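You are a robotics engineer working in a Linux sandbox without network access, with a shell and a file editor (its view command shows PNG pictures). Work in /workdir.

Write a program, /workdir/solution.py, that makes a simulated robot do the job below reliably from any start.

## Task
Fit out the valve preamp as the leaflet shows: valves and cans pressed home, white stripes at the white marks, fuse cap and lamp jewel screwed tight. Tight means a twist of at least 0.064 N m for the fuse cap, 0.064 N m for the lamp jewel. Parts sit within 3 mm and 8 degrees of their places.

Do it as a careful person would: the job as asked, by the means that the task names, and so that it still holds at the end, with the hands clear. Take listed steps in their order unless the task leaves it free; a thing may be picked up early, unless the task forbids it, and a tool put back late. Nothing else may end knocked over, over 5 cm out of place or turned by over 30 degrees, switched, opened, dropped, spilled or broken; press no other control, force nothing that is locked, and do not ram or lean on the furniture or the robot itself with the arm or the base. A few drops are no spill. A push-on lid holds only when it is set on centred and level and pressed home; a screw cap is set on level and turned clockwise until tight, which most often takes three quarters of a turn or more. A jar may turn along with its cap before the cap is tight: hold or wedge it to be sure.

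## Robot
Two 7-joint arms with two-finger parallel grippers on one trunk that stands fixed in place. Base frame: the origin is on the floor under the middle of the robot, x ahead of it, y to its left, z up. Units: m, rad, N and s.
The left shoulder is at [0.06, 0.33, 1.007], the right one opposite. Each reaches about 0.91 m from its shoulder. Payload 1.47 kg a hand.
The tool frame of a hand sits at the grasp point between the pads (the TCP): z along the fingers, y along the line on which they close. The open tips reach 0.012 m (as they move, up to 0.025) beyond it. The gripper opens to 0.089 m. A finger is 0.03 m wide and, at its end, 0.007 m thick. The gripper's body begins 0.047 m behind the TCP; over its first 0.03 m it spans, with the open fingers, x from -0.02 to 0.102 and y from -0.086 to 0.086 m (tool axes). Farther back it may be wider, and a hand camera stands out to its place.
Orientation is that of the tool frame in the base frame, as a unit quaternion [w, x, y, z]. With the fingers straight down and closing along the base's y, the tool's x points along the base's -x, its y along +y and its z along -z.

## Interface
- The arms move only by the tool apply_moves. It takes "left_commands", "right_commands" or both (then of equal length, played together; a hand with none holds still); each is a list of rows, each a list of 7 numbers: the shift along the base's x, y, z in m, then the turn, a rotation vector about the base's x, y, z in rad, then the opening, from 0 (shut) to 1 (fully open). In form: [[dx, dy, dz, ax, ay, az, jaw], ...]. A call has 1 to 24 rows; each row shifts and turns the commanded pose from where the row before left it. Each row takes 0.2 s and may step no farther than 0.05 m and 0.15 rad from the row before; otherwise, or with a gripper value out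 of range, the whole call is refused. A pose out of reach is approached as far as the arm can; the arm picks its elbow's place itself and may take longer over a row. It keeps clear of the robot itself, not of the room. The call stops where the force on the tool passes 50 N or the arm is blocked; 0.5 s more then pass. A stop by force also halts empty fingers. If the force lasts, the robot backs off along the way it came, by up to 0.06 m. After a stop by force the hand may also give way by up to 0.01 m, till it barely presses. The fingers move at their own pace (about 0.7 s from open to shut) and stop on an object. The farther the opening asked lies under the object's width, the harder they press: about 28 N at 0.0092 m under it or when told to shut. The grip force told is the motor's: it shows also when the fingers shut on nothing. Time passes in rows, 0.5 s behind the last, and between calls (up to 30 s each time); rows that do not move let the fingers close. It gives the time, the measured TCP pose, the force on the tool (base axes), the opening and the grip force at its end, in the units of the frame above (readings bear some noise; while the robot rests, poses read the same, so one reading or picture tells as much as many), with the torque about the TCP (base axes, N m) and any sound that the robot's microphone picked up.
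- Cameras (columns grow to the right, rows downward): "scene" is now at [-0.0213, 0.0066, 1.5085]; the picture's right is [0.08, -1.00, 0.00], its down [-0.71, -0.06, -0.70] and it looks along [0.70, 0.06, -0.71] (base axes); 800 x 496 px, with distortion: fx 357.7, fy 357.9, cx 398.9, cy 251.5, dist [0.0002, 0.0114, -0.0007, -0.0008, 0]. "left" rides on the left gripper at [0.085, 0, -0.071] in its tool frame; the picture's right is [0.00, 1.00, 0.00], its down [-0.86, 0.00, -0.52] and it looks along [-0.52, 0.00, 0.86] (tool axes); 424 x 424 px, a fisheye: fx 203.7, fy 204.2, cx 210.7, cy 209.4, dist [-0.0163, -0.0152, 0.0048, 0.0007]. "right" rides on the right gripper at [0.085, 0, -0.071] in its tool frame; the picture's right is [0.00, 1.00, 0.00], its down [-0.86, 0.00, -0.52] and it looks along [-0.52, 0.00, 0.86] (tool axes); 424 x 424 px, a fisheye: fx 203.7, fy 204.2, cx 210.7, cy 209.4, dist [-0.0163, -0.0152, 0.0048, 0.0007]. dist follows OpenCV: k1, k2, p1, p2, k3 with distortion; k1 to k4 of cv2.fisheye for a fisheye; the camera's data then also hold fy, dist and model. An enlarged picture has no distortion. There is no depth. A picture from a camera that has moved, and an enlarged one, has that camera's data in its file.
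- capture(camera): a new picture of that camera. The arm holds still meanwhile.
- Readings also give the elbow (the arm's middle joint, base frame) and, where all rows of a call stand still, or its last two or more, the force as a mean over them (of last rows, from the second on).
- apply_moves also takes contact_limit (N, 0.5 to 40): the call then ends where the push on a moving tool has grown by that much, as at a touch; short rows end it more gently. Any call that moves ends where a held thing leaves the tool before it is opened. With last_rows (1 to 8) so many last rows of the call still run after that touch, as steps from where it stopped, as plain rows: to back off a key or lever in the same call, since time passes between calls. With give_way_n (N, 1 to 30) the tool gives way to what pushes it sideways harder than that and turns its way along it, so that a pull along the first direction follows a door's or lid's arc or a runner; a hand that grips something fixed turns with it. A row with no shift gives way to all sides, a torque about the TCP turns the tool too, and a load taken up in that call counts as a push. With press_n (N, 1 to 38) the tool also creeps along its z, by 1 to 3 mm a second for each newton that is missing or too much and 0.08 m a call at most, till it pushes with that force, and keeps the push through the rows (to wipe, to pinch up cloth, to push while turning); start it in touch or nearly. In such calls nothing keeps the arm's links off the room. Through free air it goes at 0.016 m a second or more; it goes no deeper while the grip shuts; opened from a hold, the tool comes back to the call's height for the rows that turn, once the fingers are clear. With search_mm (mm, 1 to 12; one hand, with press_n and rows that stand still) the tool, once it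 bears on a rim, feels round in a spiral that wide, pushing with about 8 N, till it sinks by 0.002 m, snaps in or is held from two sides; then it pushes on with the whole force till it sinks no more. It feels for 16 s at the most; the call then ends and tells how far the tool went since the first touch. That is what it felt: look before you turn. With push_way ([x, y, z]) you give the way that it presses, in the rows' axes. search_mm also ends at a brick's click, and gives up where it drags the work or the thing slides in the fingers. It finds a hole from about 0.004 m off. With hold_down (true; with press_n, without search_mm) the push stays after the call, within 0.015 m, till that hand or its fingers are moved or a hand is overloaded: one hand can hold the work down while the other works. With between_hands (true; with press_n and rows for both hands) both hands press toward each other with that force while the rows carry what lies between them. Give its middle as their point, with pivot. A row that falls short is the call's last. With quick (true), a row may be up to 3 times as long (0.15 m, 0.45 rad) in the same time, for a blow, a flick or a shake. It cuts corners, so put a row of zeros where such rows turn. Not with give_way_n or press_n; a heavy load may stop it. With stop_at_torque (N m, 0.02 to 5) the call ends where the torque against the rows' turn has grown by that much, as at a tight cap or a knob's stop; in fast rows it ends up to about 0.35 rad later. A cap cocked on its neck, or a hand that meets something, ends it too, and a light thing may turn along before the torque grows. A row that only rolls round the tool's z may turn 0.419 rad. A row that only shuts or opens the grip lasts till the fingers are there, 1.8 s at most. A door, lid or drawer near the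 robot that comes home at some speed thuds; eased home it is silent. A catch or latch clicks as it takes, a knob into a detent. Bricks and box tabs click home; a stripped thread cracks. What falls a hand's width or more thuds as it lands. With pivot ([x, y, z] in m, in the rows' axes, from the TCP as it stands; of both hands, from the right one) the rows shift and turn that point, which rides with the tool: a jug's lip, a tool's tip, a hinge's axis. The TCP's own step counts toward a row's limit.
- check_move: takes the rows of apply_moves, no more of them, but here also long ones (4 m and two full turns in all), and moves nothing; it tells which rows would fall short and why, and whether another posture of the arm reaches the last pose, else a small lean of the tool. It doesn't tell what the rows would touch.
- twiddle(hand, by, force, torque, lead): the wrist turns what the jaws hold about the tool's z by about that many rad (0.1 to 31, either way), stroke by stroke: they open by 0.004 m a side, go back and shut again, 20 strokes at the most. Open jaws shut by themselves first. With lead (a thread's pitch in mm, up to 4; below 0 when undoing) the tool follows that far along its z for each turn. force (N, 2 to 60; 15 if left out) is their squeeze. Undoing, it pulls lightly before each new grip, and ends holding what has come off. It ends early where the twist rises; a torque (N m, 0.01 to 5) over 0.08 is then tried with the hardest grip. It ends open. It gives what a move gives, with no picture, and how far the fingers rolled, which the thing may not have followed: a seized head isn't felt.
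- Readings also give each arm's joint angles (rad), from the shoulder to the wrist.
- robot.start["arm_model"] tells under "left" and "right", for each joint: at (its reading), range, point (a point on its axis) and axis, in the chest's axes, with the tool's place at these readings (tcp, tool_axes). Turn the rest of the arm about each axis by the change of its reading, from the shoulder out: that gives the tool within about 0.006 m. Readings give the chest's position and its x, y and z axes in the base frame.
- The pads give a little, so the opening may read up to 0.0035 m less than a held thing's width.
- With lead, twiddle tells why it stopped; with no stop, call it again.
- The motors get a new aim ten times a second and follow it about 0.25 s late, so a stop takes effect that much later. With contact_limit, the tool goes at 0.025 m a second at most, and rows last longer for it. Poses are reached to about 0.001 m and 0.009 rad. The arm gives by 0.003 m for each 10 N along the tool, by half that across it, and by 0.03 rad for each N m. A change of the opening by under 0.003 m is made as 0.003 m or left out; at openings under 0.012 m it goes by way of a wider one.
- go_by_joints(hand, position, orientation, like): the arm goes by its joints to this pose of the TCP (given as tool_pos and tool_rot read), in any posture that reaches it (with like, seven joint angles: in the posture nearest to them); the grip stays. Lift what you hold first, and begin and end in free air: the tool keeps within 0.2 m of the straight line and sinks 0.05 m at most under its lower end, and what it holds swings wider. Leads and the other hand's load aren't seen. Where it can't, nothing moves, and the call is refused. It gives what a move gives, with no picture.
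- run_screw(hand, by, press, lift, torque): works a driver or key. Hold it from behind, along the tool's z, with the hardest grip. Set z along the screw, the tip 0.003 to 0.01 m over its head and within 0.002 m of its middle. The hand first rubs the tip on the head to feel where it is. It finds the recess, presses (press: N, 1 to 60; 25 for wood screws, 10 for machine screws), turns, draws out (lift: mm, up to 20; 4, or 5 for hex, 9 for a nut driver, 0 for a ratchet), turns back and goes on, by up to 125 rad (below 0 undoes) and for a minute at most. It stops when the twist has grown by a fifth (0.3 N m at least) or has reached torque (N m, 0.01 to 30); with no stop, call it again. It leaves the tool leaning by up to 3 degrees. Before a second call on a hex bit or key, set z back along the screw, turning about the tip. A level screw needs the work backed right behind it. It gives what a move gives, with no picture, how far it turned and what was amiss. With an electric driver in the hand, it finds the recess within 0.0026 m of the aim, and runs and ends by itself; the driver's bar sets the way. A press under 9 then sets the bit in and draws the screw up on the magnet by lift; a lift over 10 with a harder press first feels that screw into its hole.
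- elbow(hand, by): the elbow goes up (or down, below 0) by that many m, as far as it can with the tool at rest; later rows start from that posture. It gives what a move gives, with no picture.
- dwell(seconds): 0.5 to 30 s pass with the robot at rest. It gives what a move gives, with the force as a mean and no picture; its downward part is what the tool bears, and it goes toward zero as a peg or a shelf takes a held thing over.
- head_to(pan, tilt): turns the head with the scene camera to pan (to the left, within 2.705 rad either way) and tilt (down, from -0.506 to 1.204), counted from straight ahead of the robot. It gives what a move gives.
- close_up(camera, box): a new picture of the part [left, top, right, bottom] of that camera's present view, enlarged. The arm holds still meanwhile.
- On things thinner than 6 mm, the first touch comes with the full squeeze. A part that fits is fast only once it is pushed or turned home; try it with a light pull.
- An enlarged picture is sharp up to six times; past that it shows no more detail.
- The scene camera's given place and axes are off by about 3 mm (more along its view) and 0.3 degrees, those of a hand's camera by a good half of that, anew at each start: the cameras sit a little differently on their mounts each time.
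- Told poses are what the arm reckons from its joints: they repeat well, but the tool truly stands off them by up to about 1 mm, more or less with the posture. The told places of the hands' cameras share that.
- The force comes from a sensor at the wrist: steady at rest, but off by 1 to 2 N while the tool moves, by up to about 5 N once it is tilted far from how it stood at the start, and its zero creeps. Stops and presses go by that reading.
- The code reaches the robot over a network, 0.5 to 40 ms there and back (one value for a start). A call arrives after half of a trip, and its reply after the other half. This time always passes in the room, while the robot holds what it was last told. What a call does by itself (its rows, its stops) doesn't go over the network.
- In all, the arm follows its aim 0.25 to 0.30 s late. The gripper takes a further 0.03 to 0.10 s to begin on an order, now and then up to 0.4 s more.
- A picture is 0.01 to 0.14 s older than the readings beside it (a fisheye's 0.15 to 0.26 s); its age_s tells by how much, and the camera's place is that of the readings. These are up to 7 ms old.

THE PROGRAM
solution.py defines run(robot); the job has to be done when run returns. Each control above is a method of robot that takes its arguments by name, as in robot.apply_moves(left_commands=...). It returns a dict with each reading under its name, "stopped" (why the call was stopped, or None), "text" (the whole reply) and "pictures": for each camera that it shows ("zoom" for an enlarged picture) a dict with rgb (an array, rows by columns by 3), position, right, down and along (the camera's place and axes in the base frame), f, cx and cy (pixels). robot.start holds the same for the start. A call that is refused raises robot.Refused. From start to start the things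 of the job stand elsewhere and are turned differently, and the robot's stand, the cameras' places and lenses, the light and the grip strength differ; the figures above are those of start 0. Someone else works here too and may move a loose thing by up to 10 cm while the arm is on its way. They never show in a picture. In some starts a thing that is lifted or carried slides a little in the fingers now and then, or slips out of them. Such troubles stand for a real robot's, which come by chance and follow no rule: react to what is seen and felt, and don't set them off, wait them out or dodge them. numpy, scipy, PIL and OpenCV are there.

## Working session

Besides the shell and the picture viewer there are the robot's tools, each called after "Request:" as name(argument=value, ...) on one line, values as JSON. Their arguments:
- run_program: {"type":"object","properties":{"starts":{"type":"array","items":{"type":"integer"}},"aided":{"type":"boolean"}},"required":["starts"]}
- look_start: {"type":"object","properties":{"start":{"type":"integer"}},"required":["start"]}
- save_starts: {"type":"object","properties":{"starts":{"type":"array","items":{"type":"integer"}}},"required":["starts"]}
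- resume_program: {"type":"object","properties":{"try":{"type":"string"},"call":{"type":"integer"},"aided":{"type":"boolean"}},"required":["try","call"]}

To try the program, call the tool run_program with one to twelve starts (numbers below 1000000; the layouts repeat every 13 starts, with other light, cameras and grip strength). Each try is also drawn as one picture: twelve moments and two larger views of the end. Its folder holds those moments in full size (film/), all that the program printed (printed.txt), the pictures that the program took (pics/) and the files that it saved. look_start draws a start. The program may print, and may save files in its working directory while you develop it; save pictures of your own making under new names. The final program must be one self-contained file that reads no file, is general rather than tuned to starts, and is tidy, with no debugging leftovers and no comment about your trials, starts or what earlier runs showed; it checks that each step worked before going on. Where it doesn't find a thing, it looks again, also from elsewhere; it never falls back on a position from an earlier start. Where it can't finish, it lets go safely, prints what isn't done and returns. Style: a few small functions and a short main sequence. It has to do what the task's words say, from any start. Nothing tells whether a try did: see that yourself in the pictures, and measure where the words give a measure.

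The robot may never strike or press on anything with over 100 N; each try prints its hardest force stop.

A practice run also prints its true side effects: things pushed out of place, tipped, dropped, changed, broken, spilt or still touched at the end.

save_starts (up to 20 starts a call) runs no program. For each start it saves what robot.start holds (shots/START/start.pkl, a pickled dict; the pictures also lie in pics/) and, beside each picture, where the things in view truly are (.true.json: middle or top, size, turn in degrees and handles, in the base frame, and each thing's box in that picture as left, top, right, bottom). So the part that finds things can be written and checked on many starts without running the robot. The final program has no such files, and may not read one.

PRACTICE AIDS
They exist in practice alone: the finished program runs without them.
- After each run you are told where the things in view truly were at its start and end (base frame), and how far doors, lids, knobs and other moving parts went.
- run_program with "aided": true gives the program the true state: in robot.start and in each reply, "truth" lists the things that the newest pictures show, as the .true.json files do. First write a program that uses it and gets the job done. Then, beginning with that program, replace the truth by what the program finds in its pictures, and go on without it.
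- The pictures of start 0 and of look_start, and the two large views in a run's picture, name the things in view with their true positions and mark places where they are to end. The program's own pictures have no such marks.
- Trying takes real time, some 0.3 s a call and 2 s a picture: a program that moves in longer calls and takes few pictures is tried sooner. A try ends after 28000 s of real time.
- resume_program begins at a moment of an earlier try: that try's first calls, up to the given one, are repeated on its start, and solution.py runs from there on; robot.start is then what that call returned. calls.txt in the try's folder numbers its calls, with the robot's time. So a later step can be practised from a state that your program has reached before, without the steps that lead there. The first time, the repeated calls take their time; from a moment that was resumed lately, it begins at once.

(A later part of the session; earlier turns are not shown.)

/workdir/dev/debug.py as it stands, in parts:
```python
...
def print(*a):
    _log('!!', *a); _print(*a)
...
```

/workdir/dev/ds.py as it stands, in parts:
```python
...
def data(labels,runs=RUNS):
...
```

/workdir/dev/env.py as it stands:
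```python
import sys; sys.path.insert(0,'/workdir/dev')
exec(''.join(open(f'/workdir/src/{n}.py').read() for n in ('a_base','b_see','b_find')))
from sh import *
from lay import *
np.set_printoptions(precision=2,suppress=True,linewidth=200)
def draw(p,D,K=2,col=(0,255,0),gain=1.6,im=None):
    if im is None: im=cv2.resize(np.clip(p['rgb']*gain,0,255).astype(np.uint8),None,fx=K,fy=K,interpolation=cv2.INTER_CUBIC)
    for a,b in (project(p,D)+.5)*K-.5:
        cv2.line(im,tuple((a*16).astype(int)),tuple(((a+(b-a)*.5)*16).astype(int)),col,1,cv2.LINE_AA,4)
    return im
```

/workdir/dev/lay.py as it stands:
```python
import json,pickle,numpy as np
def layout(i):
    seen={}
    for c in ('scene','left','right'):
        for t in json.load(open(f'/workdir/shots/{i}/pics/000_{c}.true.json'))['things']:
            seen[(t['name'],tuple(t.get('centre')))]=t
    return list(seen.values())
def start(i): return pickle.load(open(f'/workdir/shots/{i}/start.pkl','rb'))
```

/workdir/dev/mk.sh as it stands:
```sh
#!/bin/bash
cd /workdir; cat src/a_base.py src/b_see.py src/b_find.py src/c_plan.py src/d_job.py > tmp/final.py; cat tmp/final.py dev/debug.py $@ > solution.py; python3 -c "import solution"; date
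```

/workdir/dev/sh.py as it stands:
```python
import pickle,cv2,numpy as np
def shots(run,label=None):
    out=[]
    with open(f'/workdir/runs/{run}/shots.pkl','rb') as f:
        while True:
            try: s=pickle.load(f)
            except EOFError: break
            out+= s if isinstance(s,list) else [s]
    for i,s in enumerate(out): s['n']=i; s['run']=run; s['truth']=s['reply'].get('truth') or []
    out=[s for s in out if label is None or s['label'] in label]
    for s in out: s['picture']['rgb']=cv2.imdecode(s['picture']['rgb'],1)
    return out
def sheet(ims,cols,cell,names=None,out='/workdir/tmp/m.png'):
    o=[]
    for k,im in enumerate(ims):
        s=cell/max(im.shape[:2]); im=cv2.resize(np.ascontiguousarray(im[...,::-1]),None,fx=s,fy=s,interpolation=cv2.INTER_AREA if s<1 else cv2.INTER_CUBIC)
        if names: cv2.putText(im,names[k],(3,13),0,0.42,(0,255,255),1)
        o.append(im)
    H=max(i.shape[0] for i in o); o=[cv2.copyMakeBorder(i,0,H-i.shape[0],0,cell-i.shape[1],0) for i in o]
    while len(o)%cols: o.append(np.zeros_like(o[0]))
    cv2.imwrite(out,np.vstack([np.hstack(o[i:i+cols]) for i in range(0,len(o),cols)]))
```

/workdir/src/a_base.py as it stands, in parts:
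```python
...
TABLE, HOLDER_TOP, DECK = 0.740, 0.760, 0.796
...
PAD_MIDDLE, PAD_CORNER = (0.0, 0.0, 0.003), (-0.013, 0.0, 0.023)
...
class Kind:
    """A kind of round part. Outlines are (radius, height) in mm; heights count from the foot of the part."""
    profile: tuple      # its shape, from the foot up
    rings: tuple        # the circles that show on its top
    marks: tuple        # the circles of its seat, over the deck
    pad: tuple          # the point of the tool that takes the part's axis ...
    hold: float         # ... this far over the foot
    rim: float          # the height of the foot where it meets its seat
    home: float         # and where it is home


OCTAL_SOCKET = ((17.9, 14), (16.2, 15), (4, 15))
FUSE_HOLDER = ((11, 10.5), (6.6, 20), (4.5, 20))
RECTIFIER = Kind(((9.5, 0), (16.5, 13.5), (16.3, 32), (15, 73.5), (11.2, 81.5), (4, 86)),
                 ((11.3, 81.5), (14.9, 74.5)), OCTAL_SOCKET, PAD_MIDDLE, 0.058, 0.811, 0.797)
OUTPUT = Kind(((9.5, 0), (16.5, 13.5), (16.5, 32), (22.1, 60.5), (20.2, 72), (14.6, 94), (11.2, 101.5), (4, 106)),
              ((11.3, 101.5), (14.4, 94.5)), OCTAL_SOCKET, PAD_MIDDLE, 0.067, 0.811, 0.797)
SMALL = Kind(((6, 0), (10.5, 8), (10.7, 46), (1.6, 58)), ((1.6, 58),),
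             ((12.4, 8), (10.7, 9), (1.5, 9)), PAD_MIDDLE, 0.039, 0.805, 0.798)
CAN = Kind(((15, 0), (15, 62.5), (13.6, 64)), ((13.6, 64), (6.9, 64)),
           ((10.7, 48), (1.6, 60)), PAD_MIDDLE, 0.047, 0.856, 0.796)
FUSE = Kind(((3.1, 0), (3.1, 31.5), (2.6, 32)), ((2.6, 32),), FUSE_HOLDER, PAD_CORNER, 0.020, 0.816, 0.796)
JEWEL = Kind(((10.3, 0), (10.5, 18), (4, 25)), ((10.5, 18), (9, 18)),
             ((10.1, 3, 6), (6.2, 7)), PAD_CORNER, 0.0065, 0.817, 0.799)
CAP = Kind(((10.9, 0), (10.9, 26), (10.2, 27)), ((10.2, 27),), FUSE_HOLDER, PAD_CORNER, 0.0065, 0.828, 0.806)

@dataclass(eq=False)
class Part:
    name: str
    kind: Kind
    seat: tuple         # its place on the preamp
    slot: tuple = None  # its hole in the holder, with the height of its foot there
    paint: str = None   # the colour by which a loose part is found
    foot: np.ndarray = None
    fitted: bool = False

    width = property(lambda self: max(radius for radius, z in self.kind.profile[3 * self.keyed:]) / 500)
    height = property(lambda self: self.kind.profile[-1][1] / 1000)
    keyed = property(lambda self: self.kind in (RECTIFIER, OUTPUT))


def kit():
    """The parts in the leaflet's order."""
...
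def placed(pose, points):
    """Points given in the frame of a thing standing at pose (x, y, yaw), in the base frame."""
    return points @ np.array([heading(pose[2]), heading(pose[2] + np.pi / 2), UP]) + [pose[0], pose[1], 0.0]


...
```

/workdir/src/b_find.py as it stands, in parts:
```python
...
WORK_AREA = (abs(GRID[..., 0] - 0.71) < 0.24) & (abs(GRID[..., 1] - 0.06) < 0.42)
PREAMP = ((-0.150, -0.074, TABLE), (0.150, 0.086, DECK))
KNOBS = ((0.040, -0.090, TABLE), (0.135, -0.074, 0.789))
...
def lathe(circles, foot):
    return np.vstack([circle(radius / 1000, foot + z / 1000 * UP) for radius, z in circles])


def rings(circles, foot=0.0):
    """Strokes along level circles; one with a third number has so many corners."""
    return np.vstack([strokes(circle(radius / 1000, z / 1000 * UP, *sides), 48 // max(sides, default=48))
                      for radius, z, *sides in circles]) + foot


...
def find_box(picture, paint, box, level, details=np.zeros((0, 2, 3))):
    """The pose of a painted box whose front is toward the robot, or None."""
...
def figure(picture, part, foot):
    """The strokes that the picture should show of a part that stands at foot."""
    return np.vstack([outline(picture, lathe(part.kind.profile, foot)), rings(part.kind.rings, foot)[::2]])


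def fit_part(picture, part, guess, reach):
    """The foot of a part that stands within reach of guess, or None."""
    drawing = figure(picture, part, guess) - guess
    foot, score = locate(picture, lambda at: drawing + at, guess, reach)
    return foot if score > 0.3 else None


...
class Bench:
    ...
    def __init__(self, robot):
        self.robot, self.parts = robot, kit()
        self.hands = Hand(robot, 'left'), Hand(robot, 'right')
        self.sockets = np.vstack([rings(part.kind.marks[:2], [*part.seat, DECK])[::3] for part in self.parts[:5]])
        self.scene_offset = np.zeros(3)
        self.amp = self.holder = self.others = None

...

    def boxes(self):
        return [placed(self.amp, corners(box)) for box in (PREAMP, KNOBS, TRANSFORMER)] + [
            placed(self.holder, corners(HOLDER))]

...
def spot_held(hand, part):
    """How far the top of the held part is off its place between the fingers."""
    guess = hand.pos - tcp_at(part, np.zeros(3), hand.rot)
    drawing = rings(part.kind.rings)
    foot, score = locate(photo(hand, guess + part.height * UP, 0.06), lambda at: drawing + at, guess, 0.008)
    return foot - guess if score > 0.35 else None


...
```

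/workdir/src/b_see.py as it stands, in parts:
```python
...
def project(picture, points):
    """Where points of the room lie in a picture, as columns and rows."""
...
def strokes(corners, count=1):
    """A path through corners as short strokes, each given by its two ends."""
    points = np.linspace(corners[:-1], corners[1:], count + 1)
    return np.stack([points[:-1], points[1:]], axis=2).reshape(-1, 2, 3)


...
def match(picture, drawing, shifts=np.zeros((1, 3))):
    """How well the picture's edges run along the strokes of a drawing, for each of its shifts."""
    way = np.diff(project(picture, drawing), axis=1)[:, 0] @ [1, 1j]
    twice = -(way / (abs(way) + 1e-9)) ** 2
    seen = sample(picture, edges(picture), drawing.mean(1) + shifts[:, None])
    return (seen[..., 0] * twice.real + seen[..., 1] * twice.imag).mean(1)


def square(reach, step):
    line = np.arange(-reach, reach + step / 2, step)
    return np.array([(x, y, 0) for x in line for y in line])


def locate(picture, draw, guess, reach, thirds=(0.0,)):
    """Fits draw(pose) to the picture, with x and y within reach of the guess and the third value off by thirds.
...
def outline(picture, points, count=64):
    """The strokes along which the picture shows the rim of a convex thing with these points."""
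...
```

```bash
cd /workdir; cat > dev/l.sh <<'E'
#!/bin/bash
# l.sh run [all]
d=$(ls -d /workdir/runs/$1* | tail -1)
if [ -z "$2" ]; then grep -v -E "^ *[0-9.]+ {5,}(press|relax|plug|screw)" $d/log.txt; else cat $d/log.txt; fi | sed "s/; the commanded pose is now the measured one//; s/ (right hand)//; s/ (left hand)//; s/the torque grew by the amount asked/TORQUE/; s/  */ /g" | cut -c1-170
E
chmod +x dev/l.sh; dev/l.sh 022 | grep -v survey
```

```text
 0.0 mount [ 85.1 0.8 -69.4] 0.8015379353520103
 0.0 mount [ 87.4 0.5 -69.8] 0.7593109393776662
 14.8 align [1.8 1.8 0. ] 0.611512362884431
 14.8 == rectifier call 9
 18.9 grip left [ 50. 28. -23.]
 31.8 face_mark fit score 0.53 [-0.4 1.7] TRUE-is [-1.6 0.2 0. ] tilt 0 yaw -127.0
 31.8 stripe 152.5 ('TRUE', 143)
 31.8 sweep [-107. -32.] tilt 0
 41.7 take fit score 0.54 [-1.2 1.9] TRUE-is [-0.4 -1.7 0. ] tilt 0 yaw -127.0
 46.7 take fit score 0.40 [0.2 1. ] TRUE-is [-0.6 -2.7 0. ] tilt 0 yaw -127.0
 64.1 face_mark fit score 0.50 [ 2.7 -2.1] TRUE-is [-1.3 0.4 0. ] tilt 0 yaw -41.0
 64.1 stripe -131.5 ('TRUE', -131)
 64.1 sweep [-57. -37.] tilt 0
 72.6 take fit score 0.47 [-2.4 1. ] TRUE-is [ 1.1 -0.6 0. ] tilt 0 yaw -41.0
 77.7 take fit score 0.37 [-0.5 1. ] TRUE-is [ 1.6 -1.6 0. ] tilt 0 yaw -41.0
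 90.3 face_mark fit score 0.50 [ 2.9 -2.4] TRUE-is [-1.3 0.8 0. ] tilt 0 yaw -32.0
 90.3 stripe -122.4 ('TRUE', -122)
 93.8 take fit score 0.70 [-1.4 0.1] TRUE-is [0.2 0.7 0. ] tilt 0 yaw -32.0
 98.8 take fit score 0.64 [0. 0.] TRUE-is [0.1 0.7 0. ] tilt 0 yaw -32.0
 108.4 seat score 0.62 [0.2 0.3]
 108.4 held [ 0.2 -0.4 0. ] score 0.57 w 0.0285 ('TRUE', array([-0.4, 0.2, -0.4]), 'tilt', 0, 'yaw-amp', 0)
 123.3 SOUND heard: snap
 134.8 fit fit score 0.54 [1.1 0.4] TRUE-is [-0.2 -0.1 0. ] tilt 1 yaw -82.0
 134.8 == output valve call 116
 139.8 grip left [ 40. -1. -18.]
 151.1 face_mark fit score 0.49 [-0.3 1. ] TRUE-is [-2.4 0.4 0. ] tilt 0 yaw -21.0
 151.1 stripe -111.5 ('TRUE', -111)
 151.1 sweep [-26. 29.] tilt 0
 158.1 take fit score 0.46 [-3.1 -0.6] TRUE-is [0.6 1. 0. ] tilt 0 yaw -21.0
 163.5 take fit score 0.36 [-1.7 -0.8] TRUE-is [2.3 1.9 0. ] tilt 0 yaw -21.0
 176.3 face_mark fit score 0.48 [ 5.2 -1.7] TRUE-is [-1.9 0.5 0. ] tilt 0 yaw -66.0
 176.3 stripe -155.7 ('TRUE', -156)
 183.0 take fit score 0.60 [-1.9 0. ] TRUE-is [-0. 0.5 0. ] tilt 0 yaw -66.0
 188.5 take fit score 0.51 [-0.6 0.3] TRUE-is [0.6 0.2 0. ] tilt 0 yaw -66.0
 195.1 seat score 0.76 [0.1 0.7]
 195.1 held [-0.2 -0.2 0. ] score 0.46 w 0.0437 ('TRUE', array([ 0.7, 0. , -0.1]), 'tilt', 0, 'yaw-amp', -1)
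 209.7 SOUND heard: snap
 224.3 fit fit score 0.50 [-0.5 -0.3] TRUE-is [-0.1 0.7 0. ] tilt 0 yaw -83.0
 224.3 == valve V3 call 198
 227.9 grip left [ 35. 5. -26.]
 237.0 take fit score 0.46 [-2.2 0.6] TRUE-is [-0.3 0.3 0. ] tilt 0 yaw -77.0
 241.6 take fit score 0.53 [0.3 0.2] TRUE-is [-0.5 0.1 0. ] tilt 0 yaw -77.0
 248.1 seat score 0.76 [0.1 0.2]
 248.1 held [-0.3 -0.5 0. ] score 0.78 w 0.0207 ('TRUE', array([-0.1, 0.3, 0.1]), 'tilt', 0, 'yaw-amp', -27)
 259.5 SOUND heard: snap
 270.3 fit fit score 0.59 [0. 0.1] TRUE-is [ 0.3 -0.1 0. ] tilt 0 yaw -109.0
 270.3 == valve V2 call 244
 275.0 grip left [ 30. -5. -18.]
 283.9 take fit score 0.48 [-2.2 0.6] TRUE-is [-0.2 1. 0. ] tilt 0 yaw -78.0
 288.5 take fit score 0.48 [0.3 0.1] TRUE-is [-0.5 0.8 0. ] tilt 0 yaw -78.0
 296.0 seat score 0.77 [0.1 0.6]
 296.0 held [ 0.3 -0.7 0. ] score 0.51 w 0.0207 ('TRUE', array([ 0.9, -0.4, 0.1]), 'tilt', 1, 'yaw-amp', -8)
 306.7 SOUND heard: snap
 315.6 fit fit score 0.58 [ 0.4 -0.2] TRUE-is [-0.4 0.6 0. ] tilt 1 yaw -90.0
 315.6 == valve V1 call 288
 319.9 grip left [ 30. -3. -19.]
 328.4 take fit score 0.42 [-2.2 0.9] TRUE-is [-0. 0.7 0. ] tilt 0 yaw -77.0
 333.0 take fit score 0.50 [-0. 0.] TRUE-is [-0. 0.7 0. ] tilt 0 yaw -77.0
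 339.8 seat score 0.77 [0.2 0.4]
 339.8 held [-0.4 -0.7 0. ] score 0.43 w 0.0207 ('TRUE', array([ 0.5, -0.5, 0.8]), 'tilt', 0, 'yaw-amp', -11)
 351.9 SOUND heard: snap
 360.9 fit fit score 0.66 [ 0.1 -0.3] TRUE-is [0.4 0.3 0. ] tilt 0 yaw -93.0
 360.9 == red can call 331
 365.1 grip right [45. 12. 1.]
 375.6 take fit score 0.80 [-0.8 -0.5] TRUE-is [-0.1 0.8 0. ] tilt 0 yaw -83.0
 380.1 take fit score 0.75 [0.3 0.3] TRUE-is [-0.4 0.5 0. ] tilt 0 yaw -83.0
 388.8 seat score 0.67 [2.1 0.1]
 388.8 held [-0.3 -0.4 0. ] score 0.78 w 0.03 ('TRUE', array([-0.1, -0. , 0.3]), 'tilt', 0, 'yaw-amp', -13)
 401.4 SOUND heard: snap
 414.3 fit fit score 0.80 [0.2 0.3] TRUE-is [-0.6 1.1 0. ] tilt 0 yaw -94.0
 414.3 == yellow can call 379
 419.3 grip right [ 35. -81. 52.]
 430.1 take fit score 0.67 [-0.4 -1.1] TRUE-is [-0.2 0.4 0. ] tilt 0 yaw -89.0
 434.7 take fit score 0.65 [0.2 0.1] TRUE-is [-0.3 0.4 0. ] tilt 0 yaw -89.0
 447.3 seat score 0.64 [1. 0.1]
 447.3 held [-0.2 -0.2 0. ] score 0.78 w 0.03 ('TRUE', array([ 0.6, -0.1, -0.2]), 'tilt', 0, 'yaw-amp', 125)
 461.4 SOUND heard: snap
 471.9 fit fit score 0.74 [-0.1 0.7] TRUE-is [-0.3 0.3 0. ] tilt 0 yaw 43.0
 471.9 == blue can call 432
 475.6 grip right [40. 26. 23.]
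 484.1 take fit score 0.68 [-0.9 0.2] TRUE-is [0.2 0.6 0. ] tilt 0 yaw -67.0
 488.6 take fit score 0.66 [0. 0.1] TRUE-is [0.2 0.6 0. ] tilt 0 yaw -67.0
 495.7 seat score 0.71 [0.9 0.4]
 495.7 held [-0.1 0. 0. ] score 0.80 w 0.0304 ('TRUE', array([ 0.4, 0.4, -0. ]), 'tilt', 1, 'yaw-amp', 12)
 508.4 SOUND heard: snap
 521.3 fit fit score 0.77 [-0.3 0.5] TRUE-is [0.3 0.8 0. ] tilt 0 yaw -70.0
 521.3 == fuse call 479
 526.0 grip right [35. 44. 9.]
 535.5 take fit score 0.48 [-2.1 0.3] TRUE-is [0.1 0.6 0. ] tilt 0 yaw -78.0
 539.9 take fit score 0.50 [-0.1 0.4] TRUE-is [0.2 0.2 0. ] tilt 0 yaw -78.0
 548.8 seat score 0.65 [-3.1 0.3]
 548.8 held [ 0.3 -0.4 0. ] score 0.90 w 0.0062 ('TRUE', array([ 0.1, 0.2, -0. ]), 'tilt', 0, 'yaw-amp', -30)
 562.3 fit fit score 0.64 [ 0.3 -0.3] TRUE-is [-0. 0.9 0. ] tilt 0 yaw -115.0
 562.3 == lamp jewel call 515
 566.0 grip right [ 40. -17. 18.]
 573.6 UNLIKE [ 1.41 -0.01 -1.16 2.41 -1.16 0.36 1.56] [1.061, -0.003, -0.808, 2.412, -1.138, 0.354, 1.546]
 576.6 take fit score 0.79 [-1.2 -0.8] TRUE-is [0.3 0.4 0. ] tilt 0 yaw -92.0
 581.4 take fit score 0.71 [0.3 0.3] TRUE-is [-0. 0.2 0. ] tilt 0 yaw -92.0
 589.5 seat score 0.84 [-4.8 -0.2]
 589.5 held [-0.2 -0.2 0. ] score 0.72 w 0.0199 ('TRUE', array([-0.1, 0.2, 0.9]), 'tilt', 0, 'yaw-amp', 26)
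 597.5 sweep [ 8. 58.] tilt 40
 739.7 STOP fit/screw stopped in row 4: TORQUE; th [0.7867, -0.0901, 0.8362] [0.7, 0.0, 0.7] [0.16, 0.11, 0.14] 0.0203
 742.3 fit fit score 0.78 [ 0.3 -0.2] TRUE-is [-0.1 0.6 0. ] tilt 0 yaw -54.0
 742.3 == fuse cap call 594
 748.2 grip right [30. 31. 9.]
 755.6 take fit score 0.40 [-0.9 -0.5] TRUE-is [-0.7 0.2 0. ] tilt 0 yaw -90.0
 760.3 take fit score 0.44 [0.3 0.7] TRUE-is [-1. -0.5 0. ] tilt 0 yaw -90.0
 766.8 seat score 0.65 [-2.6 0. ]
 766.8 held [ 0.2 -0.5 0. ] score 0.63 w 0.0218 ('TRUE', array([-0.3, -0.1, 0.1]), 'tilt', 0, 'yaw-amp', -30)
 775.3 sweep [-21. 49.] tilt 30
 889.2 STOP fit/screw stopped in row 12: TORQUE; t [0.7977, -0.1453, 0.8429] [2.3, -0.6, 0.4] [0.07, 0.16, -0.03] 0.0215
 893.9 STOP fit/screw stopped in row 5: TORQUE; th [0.7979, -0.1453, 0.8434] [0.3, -0.5, 1.1] [0.09, 0.11, 0.02] 0.0211
 896.6 fit fit score 0.39 [0.6 0.2] TRUE-is [-0.8 0.8 0. ] tilt 0 yaw -109.0
 900.3 !! Not done: []
 900.3 END
```

View /workdir/runs/022_start6/film.png

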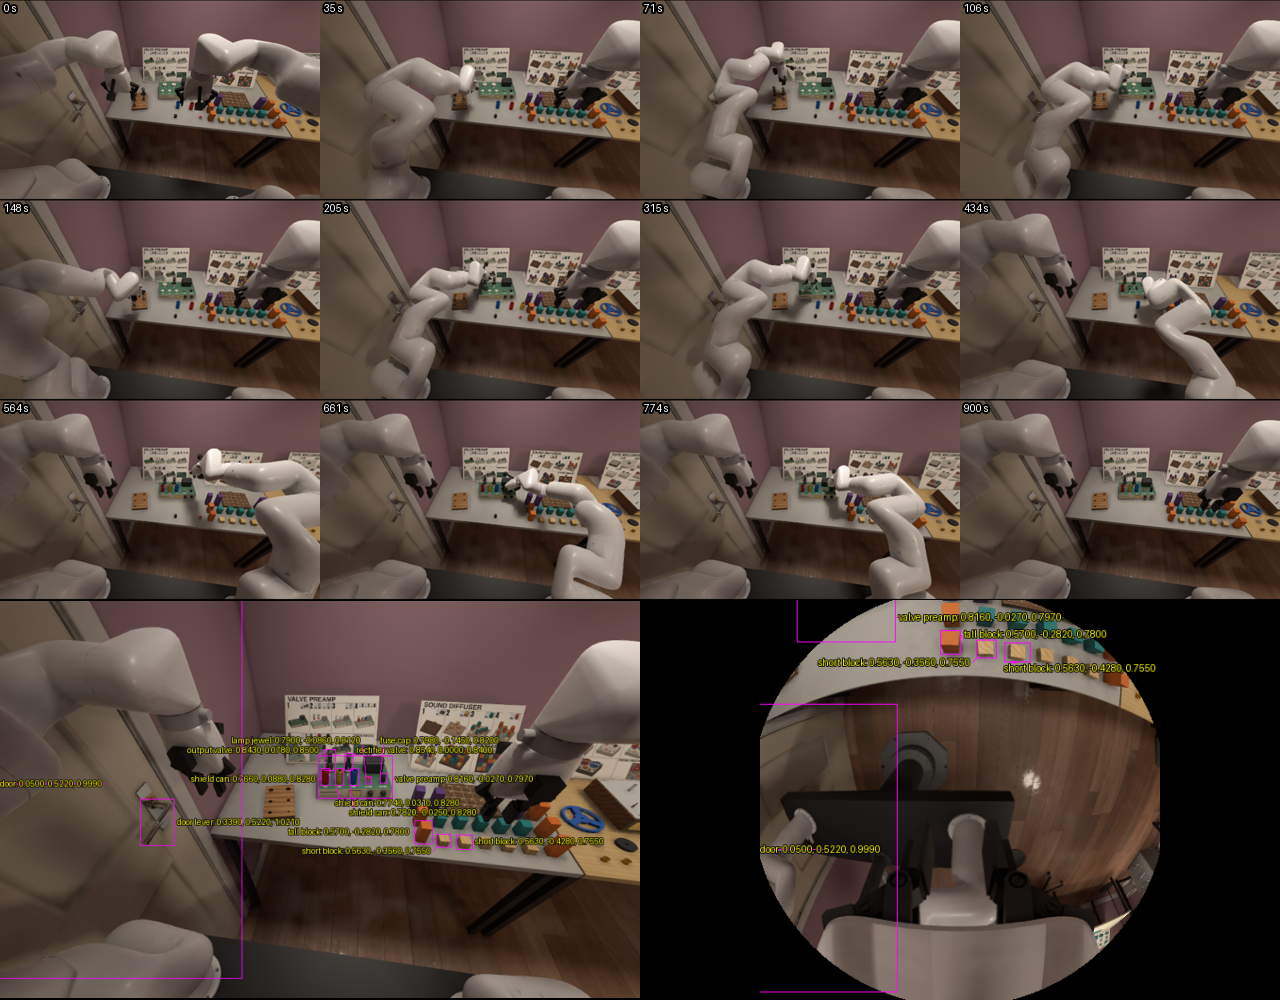

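```bash
cd /workdir; dev/l.sh 022 | grep survey | cut -c1-90; cat >> dev/env.py <<'E'
PARTS={p.name:p for p in kit()}
TN={'rectifier':'rectifier valve','valve V1':'small valve','valve V2':'small valve','valve V3':'small valve','red can':'shield can','blue can':'shield can','yellow can':'shield can'}
def true_foot(s):
    T=[t for t in s['truth'] if t['name']==TN.get(s['part'],s['part'])]
    if not T: return None,None
    p=s['picture']; c=np.array(p['rgb'].shape[1::-1])/2
    t=min(T,key=lambda t:np.linalg.norm(project(p,t['centre'])-c))
    return np.array([*t['centre'][:2],t['foot_top_z'][0]]),t
E
cat > tmp/v1.py <<'E'
import sys,time; sys.path.insert(0,'dev')
from env import *
ims=[];N=[]
for s in shots('022_start6',['take/spot','fit/spot','face_mark/spot']):
    if round(s['clock']) in (32,42,47,164,328,333,536,756,760,897):
        q=PARTS[s['part']]; p=s['picture']; f=fit_part(p,q,s['foot'],.01)
        ims.append(draw(p,figure(p,q,f))); N.append(f"{s['clock']}")
sheet(ims,5,330,N)
E
python3 tmp/v1.py
```

```text
 7.9 survey amp [ 0.8144 -0.0297 -1.4381] holder [ 0.677 0.2608 -1.3506] [('red', [653.0, 
 18.9 survey amp [ 0.8161 -0.0278 -1.4379] holder [ 0.6786 0.2627 -1.3498] [('red', [655.0
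 139.8 survey amp [ 0.8162 -0.0277 -1.4369] holder [ 0.6796 0.2634 -1.3411] [('red', [655.
 227.9 survey amp [ 0.8161 -0.0277 -1.4373] holder [ 0.6796 0.2612 -1.3536] [('red', [655.
 275.0 survey amp [ 0.816 -0.0279 -1.4374] holder [ 0.6797 0.261 -1.3541] [('red', [655.0,
 319.9 survey amp [ 0.8159 -0.0278 -1.4381] holder [ 0.6798 0.2611 -1.3553] [('red', [655.
 365.1 survey amp [ 0.8145 -0.0277 -1.4319] holder [ 0.6797 0.261 -1.3543] [('red', [655.0
 419.3 survey amp [ 0.8154 -0.028 -1.4379] holder [ 0.6797 0.2611 -1.3561] [('yellow', [66
 475.6 survey amp [ 0.8156 -0.028 -1.437 ] holder [ 0.6797 0.2611 -1.3543] [('blue', [654.
 526.0 survey amp [ 0.8193 -0.0273 -1.4379] holder [ 0.6798 0.261 -1.3538] [('lamp', [571.
 566.0 survey amp [ 0.821 -0.0271 -1.4376] holder [ 0.6797 0.2611 -1.3565] [('lamp', [571.
 748.2 survey amp [ 0.8192 -0.0275 -1.438 ] holder [ 0.6796 0.2613 -1.3555] [('fuse', [560
```

View /workdir/tmp/m.png

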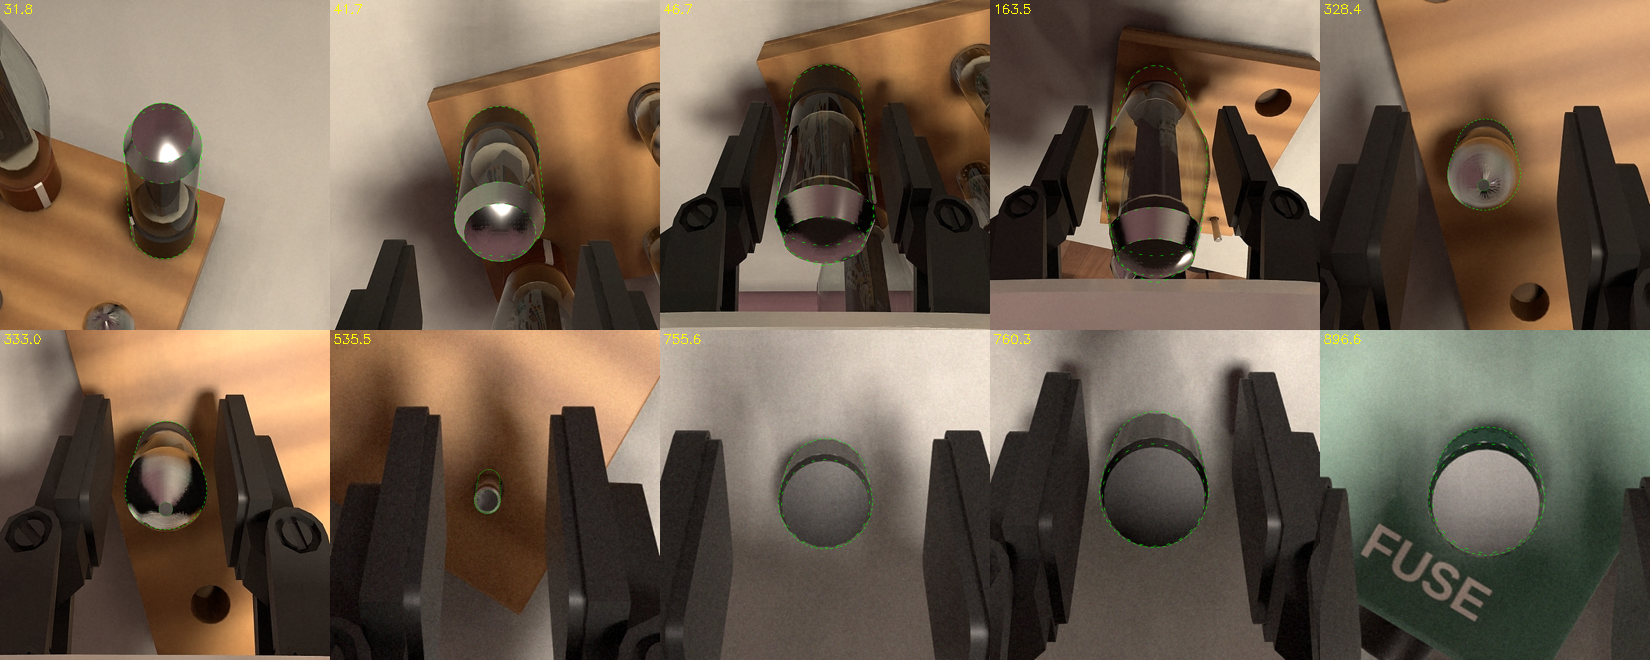

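```bash
cd /workdir; cat > tmp/v1.py <<'E'
import sys,time; sys.path.insert(0,'dev')
from env import *
import ds
for s in shots('022_start6',['take/spot','fit/spot','face_mark/spot']):
    q=PARTS[s['part']]; p=s['picture']; t=true_foot(s)[0]
    if t is None or q.kind in (FUSE,SMALL): continue
    D=figure(p,q,t)-t
    f,sc=locate(p,lambda a:D+a,t,.004,np.linspace(-.004,.004,5))
    print(s['clock'],s['part'],s['label'],(f-t)*1000,round(sc,2),'view',np.degrees(np.arccos(-p['along'][2])).round())
P=kit()
seats=np.vstack([rings(p.kind.marks[:2],[*p.seat,DECK]) for p in P[:5]])
S=[shots(r,['survey'])[0] for r in ['018_start0','019_start2','019_start3','019_start4','019_start5']]+[shots('022_start6')[0]]
for s in S:
    p=s['picture']; a=find_box(p,'green',PREAMP,DECK,seats); s['amp'],sc=locate(p,lambda at:placed(at,seats),a,.003,np.radians([-1,0,1])); print(s['amp']-a,sc)
def scan(name,f,vals):
    print(name,[(round(v*1000,1),round(np.mean([match(s['picture'],placed(s['amp'],strokes(np.array(f(v)),30)))[0] for s in S]),2)) for v in vals])
np.set_printoptions(legacy='1.25')
scan('front',lambda v:[[-.14,v,DECK],[.14,v,DECK]],np.arange(-.079,-.068,.001))
scan('back',lambda v:[[-.14,v,DECK],[.04,v,DECK]],np.arange(.081,.092,.001))
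scan('left',lambda v:[[v,-.07,DECK],[v,.08,DECK]],np.arange(-.154,-.146,.001))
scan('right',lambda v:[[v,-.07,DECK],[v,.08,DECK]],np.arange(.146,.154,.001))
scan('bottom',lambda v:[[-.14,-.074,v],[.04,-.074,v]],np.arange(.736,.750,.001))
E
python3 tmp/v1.py
```

```text
31.8 rectifier face_mark/spot [ 1.86 -0.03 -0.38] 0.54 view 4.0
41.7 rectifier take/spot [0.41 1.46 0.38] 0.54 view 31.0
46.7 rectifier take/spot [0.15 1.38 0.93] 0.43 view 31.0
64.1 rectifier face_mark/spot [ 1.3  -0.41 -0.02] 0.5 view 4.0
72.6 rectifier take/spot [-0.84  0.34  0.61] 0.47 view 31.0
77.7 rectifier take/spot [-1.4   1.25  0.3 ] 0.37 view 31.0
90.3 rectifier face_mark/spot [ 1.15 -0.88  0.29] 0.5 view 4.0
93.8 rectifier take/spot [-0.19 -0.67 -0.4 ] 0.7 view 19.0
98.8 rectifier take/spot [-0.1  -0.64  0.61] 0.66 view 19.0
134.8 rectifier fit/spot [0.05 0.13 1.07] 0.55 view 19.0
151.1 output valve face_mark/spot [ 1.18 -0.98  1.72] 0.51 view 4.0
158.1 output valve take/spot [-0.19 -0.88  0.69] 0.47 view 31.0
163.5 output valve take/spot [-2.06 -1.35  0.05] 0.37 view 31.0
176.3 output valve face_mark/spot [ 0.79 -0.94  1.43] 0.49 view 4.0
183.0 output valve take/spot [-0.01 -0.52 -0.23] 0.6 view 9.0
188.5 output valve take/spot [-0.45 -0.23  0.59] 0.52 view 9.0
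224.3 output valve fit/spot [-0.06 -0.39  2.59] 0.54 view 9.0
375.6 red can take/spot [ 0.09 -0.8  -0.1 ] 0.8 view 14.0
380.1 red can take/spot [ 0.35 -0.51 -0.32] 0.75 view 14.0
414.3 red can fit/spot [ 0.55 -1.07  0.24] 0.8 view 14.0
430.1 yellow can take/spot [ 0.19 -0.49  0.23] 0.67 view 4.0
434.7 yellow can take/spot [ 0.33 -0.36 -0.05] 0.65 view 4.0
471.9 yellow can fit/spot [ 0.31 -0.24  0.28] 0.74 view 4.0
484.1 blue can take/spot [-0.22 -0.68 -0.38] 0.68 view 9.0
488.6 blue can take/spot [-0.19 -0.57 -0.13] 0.66 view 9.0
521.3 blue can fit/spot [-0.25 -0.77  0.42] 0.77 view 9.0
576.6 lamp jewel take/spot [-0.22 -0.44  0.57] 0.79 view 9.0
581.4 lamp jewel take/spot [ 0.13 -0.21  0.63] 0.71 view 9.0
742.3 lamp jewel fit/spot [ 0.08 -0.54  2.03] 0.8 view 9.0
755.6 fuse cap take/spot [ 0.08 -0.43 -3.06] 0.46 view 1.0
760.3 fuse cap take/spot [ 0.17 -0.07 -2.07] 0.53 view 1.0
896.6 fuse cap fit/spot [ 0.93 -0.66  1.33] 0.41 view 1.0
[ 0. -0.  0.] 0.7957311853813626
[-0.  0. -0.] 0.8055730612838324
[-0. -0.  0.] 0.7828483367566604
[0. 0. 0.] 0.7745940260387337
[ 0. -0.  0.] 0.7888091048764935
[-0. -0. -0.] 0.7856379542251808
front [(-79.0, 0.26), (-78.0, 0.34), (-77.0, 0.41), (-76.0, 0.45), (-75.0, 0.47), (-74.0, 0.48), (-73.0, 0.49), (-72.0, 0.48), (-71.0, 0.45), (-70.0, 0.4), (-69.0, 0.31)]
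back [(81.0, 0.35), (82.0, 0.45), (83.0, 0.54), (84.0, 0.6), (85.0, 0.63), (86.0, 0.62), (87.0, 0.58), (88.0, 0.53), (89.0, 0.48), (90.0, 0.43), (91.0, 0.39)]
left [(-154.0, 0.11), (-153.0, 0.22), (-152.0, 0.4), (-151.0, 0.53), (-150.0, 0.58), (-149.0, 0.55), (-148.0, 0.45), (-147.0, 0.31), (-146.0, 0.17)]
right [(146.0, 0.29), (147.0, 0.45), (148.0, 0.57), (149.0, 0.64), (150.0, 0.64), (151.0, 0.54), (152.0, 0.35), (153.0, 0.18), (154.0, 0.08)]
bottom [(736.0, 0.54), (737.0, 0.63), (738.0, 0.69), (739.0, 0.73), (740.0, 0.75), (741.0, 0.75), (742.0, 0.71), (743.0, 0.61), (744.0, 0.48), (745.0, 0.44), (746.0, 0.54), (747.0, 0.68), (748.0, 0.74), (749.0, 0.72), (750.0, 0.65)]
```

```bash
cd /workdir; cat > dev/prof2.py <<'E'
import sys,time; sys.path.insert(0,'dev')
from env import *
import ds
from dataclasses import replace
S=[s for s in shots('022_start6',['take/spot','fit/spot','face_mark/spot'])]+ds.data(['part','done'])
S=[s for s in S if true_foot(s)[0] is not None and true_foot(s)[1]['tilt']<2]
M={RECTIFIER:([(16.5, 13.5), (16.3, 32), (15, 73.5), (11.2, 81.5), (4, 86)],[(11.3, 81.5), (14.9, 74.5)]),
OUTPUT:([(16.5, 13.5), (16.5, 32), (22.1, 60.5), (20.2, 72), (14.6, 94), (11.2, 101.5), (4, 106)],[(11.3, 101.5), (14.4, 94.5)]),
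SMALL:([(10.5, 8), (10.7, 46), (1.6, 58)],[(1.6,58)]),CAN:(CAN.profile,CAN.rings),FUSE:([(3.1,15),(3.1,31.5),(2.6,32)],FUSE.rings),JEWEL:(JEWEL.profile,JEWEL.rings),CAP:([(10.9,0),(10.9,25),(10,27)],[(10,27)])}
def fig(p,m,f): return np.vstack([outline(p,lathe(m[0],f)),rings(m[1],f)[::2]])
def fit(s,m):
    t=true_foot(s)[0]; D=fig(s['picture'],m,t)-t
    return locate(s['picture'],lambda a:D+a,t,.003)
for k,m in M.items():
    SS=[s for s in S if PARTS[s['part']].kind is k]; m=[np.array(a,float) for a in m]
    for it in range(4):
        for s in SS: s['at']=fit(s,m)[0]
        def tot(): return np.mean([match(s['picture'],fig(s['picture'],m,s['at']))[0] for s in SS])
        best=tot()
        for a in m:
            for idx in np.ndindex(a.shape):
                for d in np.array([1,-1])*(.1 if idx[1]==0 else .5):
                    while True:
                        a[idx]+=d; t=tot()
                        if t<=best+3e-4: a[idx]-=d; break
                        best=t
    print(SS[0]['part'],[a.round(1).tolist() for a in m],round(best,3))
    print('   ',' '.join('%s(%.1f %.1f|%.2f)'%(s['run'][-1],*((fit(s,m)[0]-true_foot(s)[0])[:2]*1000),fit(s,m)[1]) for s in SS[:14]))
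E
python3 dev/prof2.py
```

```text
rectifier [[[16.5, 12.5], [16.0, 32.0], [15.0, 73.5], [11.3, 81.5], [4.0, 85.5]], [[11.3, 81.5], [14.9, 74.5]]] 0.501
    6(1.7 -0.2|0.53) 6(0.4 1.9|0.56) 6(0.5 2.7|0.45) 6(1.3 -0.4|0.52) 6(-1.1 0.7|0.48) 6(-1.6 1.6|0.41) 6(1.3 -0.8|0.53) 6(-0.2 -0.7|0.70) 6(-0.1 -0.7|0.64) 6(0.2 0.1|0.53) 2(0.9 0.2|0.49) 2(0.6 -0.0|0.47) 2(-0.2 -0.2|0.49) 2(0.2 0.7|0.53)
output valve [[[16.4, 13.0], [16.5, 32.0], [22.1, 60.5], [20.2, 72.0], [14.6, 94.0], [11.3, 101.5], [4.0, 106.0]], [[11.3, 101.5], [14.4, 94.5]]] 0.481
    6(2.4 -0.4|0.50) 6(-0.6 -1.0|0.46) 6(-2.1 -1.4|0.37) 6(1.9 -0.5|0.49) 6(0.0 -0.5|0.60) 6(-0.6 -0.2|0.51) 6(0.1 -0.7|0.50) 2(1.0 -0.2|0.48) 2(0.4 -0.3|0.45) 2(-0.3 -0.1|0.58) 2(-0.7 0.2|0.52) 3(0.8 -0.1|0.46) 3(1.0 -0.7|0.44) 3(-0.0 -0.5|0.50)
valve V3 [[[10.4, 7.5], [10.8, 46.5], [1.6, 58.0]], [[1.6, 57.5]]] 0.593
    6(0.3 -0.3|0.49) 6(0.5 -0.0|0.59) 6(-0.2 0.0|0.62) 6(0.3 -1.0|0.51) 6(0.3 -0.9|0.51) 6(0.5 -0.6|0.62) 6(-0.0 -0.7|0.44) 6(-0.2 -0.7|0.55) 6(-0.3 -0.4|0.69) 2(-0.5 0.7|0.59) 2(0.3 0.7|0.56) 2(-0.6 0.1|0.63) 2(-0.2 0.9|0.58) 2(-0.4 0.0|0.68)
red can [[[15.1, 0.0], [15.1, 62.5], [13.6, 64.0]], [[13.5, 64.0], [6.9, 64.0]]] 0.736
    6(0.1 -0.8|0.81) 6(0.4 -0.5|0.75) 6(0.5 -1.1|0.81) 6(0.2 -0.5|0.68) 6(0.4 -0.4|0.65) 6(0.3 -0.3|0.75) 6(-0.2 -0.7|0.68) 6(-0.1 -0.6|0.66) 6(-0.3 -0.8|0.78) 2(-0.2 0.8|0.73) 2(-0.4 -0.2|0.78) 2(-0.9 -0.1|0.77) 2(-0.3 0.3|0.75) 2(-0.5 0.8|0.84)
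fuse [[[-0.0, 19.5], [2.7, 33.0], [2.6, 32.0]], [[2.7, 33.0]]] 0.827
    6(-0.1 -0.1|0.63) 6(0.1 -0.2|0.87) 6(0.2 -0.8|0.85) 2(-1.1 0.2|0.87) 2(0.2 -0.4|0.83) 3(0.6 -0.5|0.88) 3(-0.1 0.3|0.86) 4(0.6 -0.1|0.86) 4(0.1 0.2|0.81) 5(-0.3 -0.5|0.88) 5(-0.1 -1.2|0.76)
lamp jewel [[[9.2, 0.0], [10.6, 17.5], [4.0, 25.0]], [[10.6, 17.5], [9.1, 18.0]]] 0.794
    6(-0.2 -0.5|0.81) 6(0.0 -0.2|0.77) 6(0.1 -0.6|0.80) 2(0.1 0.9|0.77) 2(-0.8 0.3|0.83) 3(-0.1 0.2|0.77) 3(0.3 -0.4|0.82) 4(0.2 0.0|0.79) 4(0.3 -0.2|0.80) 5(-1.0 -1.0|0.78)
fuse cap [[[10.9, 0.0], [10.9, 25.0], [10.0, 27.0]], [[10.0, 27.0]]] 0.596
    6(0.6 -0.1|0.49) 6(0.7 0.3|0.60) 6(0.1 -1.0|0.40) 2(-0.5 0.2|0.72) 2(0.4 0.4|0.58) 3(0.3 -0.1|0.68) 3(-0.2 0.2|0.60) 4(0.3 -0.1|0.68) 4(-0.3 -0.9|0.63) 5(0.4 -0.9|0.61) 5(-0.1 -0.1|0.57)
```

```bash
cd /workdir; python3 - <<'E'
s=open('src/a_base.py').read()
i=s.index('RECTIFIER = Kind'); j=s.index('@dataclass(eq=False)')
s=s[:i]+'''RECTIFIER = Kind(((16.5, 14), (16, 33), (15, 74.5), (11.3, 82.5), (4, 86.5)),
                 ((11.3, 82.5), (14.9, 75.5)), OCTAL_SOCKET, PAD_MIDDLE, 0.058, 0.811, 0.797)
OUTPUT = Kind(((16.5, 14), (16.5, 33), (22.1, 61.5), (20.2, 73), (14.6, 95), (11.3, 102.5), (4, 106.5)),
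              ((11.3, 102.5), (14.4, 95.5)), OCTAL_SOCKET, PAD_MIDDLE, 0.067, 0.811, 0.797)
SMALL = Kind(((10.4, 7.5), (10.7, 46.5), (1.6, 58)), ((1.6, 58),),
             ((12.4, 8), (10.7, 9), (1.5, 9)), PAD_MIDDLE, 0.039, 0.805, 0.798)
CAN = Kind(((15, 0), (15, 62.5), (13.6, 64)), ((13.5, 64), (6.9, 64)),
           ((10.7, 48), (1.6, 60)), PAD_MIDDLE, 0.047, 0.856, 0.796)
FUSE = Kind(((3.1, 15), (3.1, 31.5), (2.6, 32)), ((2.7, 32),), FUSE_HOLDER, PAD_CORNER, 0.020, 0.816, 0.796)
JEWEL = Kind(((10, 0), (10.5, 17.5), (4, 25)), ((10.6, 17.5), (9.1, 18)),
             ((10.1, 3, 6), (6.2, 7)), PAD_CORNER, 0.0065, 0.817, 0.799)
CAP = Kind(((10.9, 0), (10.9, 25), (10, 27)), ((10, 27),), FUSE_HOLDER, PAD_CORNER, 0.0065, 0.828, 0.806)


'''+s[j:]
s=s.replace("self.kind.profile[3 * self.keyed:]","self.kind.profile[2 * self.keyed:]")
open('src/a_base.py','w').write(s)
s=open('src/b_find.py').read()
s=s.replace("rings(part.kind.rings, foot)[::2]])","rings(part.kind.rings, foot)])")
s=s.replace("""        self.sockets = np.vstack([rings(part.kind.marks[:2], [*part.seat, DECK])[::3] for part in self.parts[:5]])
""","")
s=s.replace("self.sockets","self.seats()")
s=s.replace("""    def boxes(self):""","""    def seats(self):
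        \"\"\"The strokes of the preamp's empty seats.\"\"\"
        return np.vstack([rings(part.kind.marks[:2], [*part.seat, DECK])[::3] for part in self.parts
                          if not part.fitted and part.kind is not CAN])

    def boxes(self):""")
s=s.replace("PREAMP = ((-0.150, -0.074, TABLE), (0.150, 0.086, DECK))","PREAMP = ((-0.150, -0.074, TABLE), (0.150, 0.0855, DECK))")
open('src/b_find.py','w').write(s)
E
cat > tmp/v1.py <<'E'
import sys,time; sys.path.insert(0,'dev')
from env import *
import ds,collections
S=[s for s in shots('022_start6',['take/spot','fit/spot','face_mark/spot'])]+ds.data(['part','done'])
S=[s for s in S if true_foot(s)[0] is not None and true_foot(s)[1]['tilt']<2]
R=collections.defaultdict(list)
for s in S:
    q=PARTS[s['part']]; p=s['picture']; t=true_foot(s)[0]; D=figure(p,q,t)-t
    f,sc=locate(p,lambda a:D+a,t,.003)
    sh=square(.02,.0005); m=match(p,D+f,sh); far=np.linalg.norm(sh,axis=1)>.004
    R[q.name.split()[-1][:1]+str(q.height)].append((sc,m[far].max()))
for k,v in R.items(): v=np.array(v); print(k,len(v),'true',np.sort(v[:,0])[:4],'false',np.sort(v[:,1])[-4:])
E
python3 tmp/v1.py
```

```text
r0.0865 26 true [0.4  0.43 0.43 0.46] false [0.18 0.18 0.19 0.2 ]
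v0.1065 22 true [0.39 0.41 0.42 0.43] false [0.23 0.24 0.25 0.26]
V0.058 31 true [0.41 0.45 0.47 0.49] false [0.2  0.21 0.23 0.27]
c0.064 33 true [0.63 0.64 0.66 0.67] false [0.21 0.21 0.22 0.23]
f0.032 11 true [0.53 0.61 0.63 0.64] false [0.27 0.37 0.42 0.42]
j0.025 10 true [0.74 0.75 0.76 0.76] false [0.3  0.33 0.33 0.34]
c0.027 11 true [0.45 0.5  0.59 0.6 ] false [0.18 0.21 0.22 0.26]
```

```bash
cd /workdir; python3 - <<'E'
s=open('src/a_base.py').read()
s=s.replace("""    home: float         # and where it is home
""","""    home: float         # and where it is home
    sure: float = 0.3   # the match with a picture from which it counts as seen
""")
s=s.replace("0.020, 0.816, 0.796)","0.020, 0.816, 0.796, 0.45)").replace("0.0065, 0.817, 0.799)","0.0065, 0.817, 0.799, 0.42)")
open('src/a_base.py','w').write(s)
s=open('src/b_find.py').read()
s=s.replace("return foot if score > 0.3 else None","return foot if score > part.kind.sure else None")
s=s.replace("return foot - guess if score > 0.35 else None","return foot - guess if score > part.kind.sure else None")
open('src/b_find.py','w').write(s)
E
cat > dev/an.py <<'E'
import sys,glob,re
for d in sorted(glob.glob(f'/workdir/runs/{sys.argv[1]}*')):
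    print('#####',d.split('/')[-1]); part=''; low=[]
    for l in open(d+'/log.txt'):
        l=re.sub(r' +',' ',l.rstrip()).replace('; the commanded pose is now the measured one','').replace('the torque grew by the amount asked','TORQUE').replace('array','')
        if ' == ' in l: part=l.split('== ')[1]; continue
        show=any(k in l for k in('!!','REFUSED','Error','Traceback','File "')) or ('SOUND' in l and 'heard: snap' not in l) or ('STOP' in l and 'TORQUE' not in l)
        if 'Not done: []' in l: show=False
        m=re.search(r'score ([\d.-]+)',l)
        if m and float(m[1])<.4: low.append(f"{part.split(' call')[0]}:{l.split()[1]}:{m[1]}")
        m=re.search(r'held \[ ?([\d.-]+) ([\d.-]+)',l)
        if m and (abs(float(m[1]))>1.2 or abs(float(m[2]))>1.2) or 'held None' in l: show=True
        m=re.search(r"held .*'TRUE', \(\[ ?([\d.-]+) ?, ([\d.-]+) ?, ([\d.-]+) ?\]\), 'tilt', (\d+), 'yaw-amp', (-?\d+)",l)
        if m and (max(abs(float(m[k])) for k in(1,2,3))>1.6 or int(m[4])>1 or (part[:4] in('rect','outp') and abs(int(m[5]))>2)): show=True
        m=re.search(r'fit fit .*tilt (\d+)',l)
        if m and int(m[1])>2: show=True
        m=re.search(r'seat score [\d.]+ \[ ?([\d.-]+) ([\d.-]+)',l)
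        if m and max(abs(float(m[1])),abs(float(m[2])))>4: show=True
        if show: print(f'[{part}]',l[:190])
    if low: print('low:',*low)
E
dev/mk.sh; python3 dev/an.py 022
```

```text
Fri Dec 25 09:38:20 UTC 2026
##### 022_start6
[lamp jewel call 515]  589.5 seat score 0.84 [-4.8 -0.2]
low: rectifier:take:0.37 output valve:take:0.36 fuse cap:fit:0.39
```

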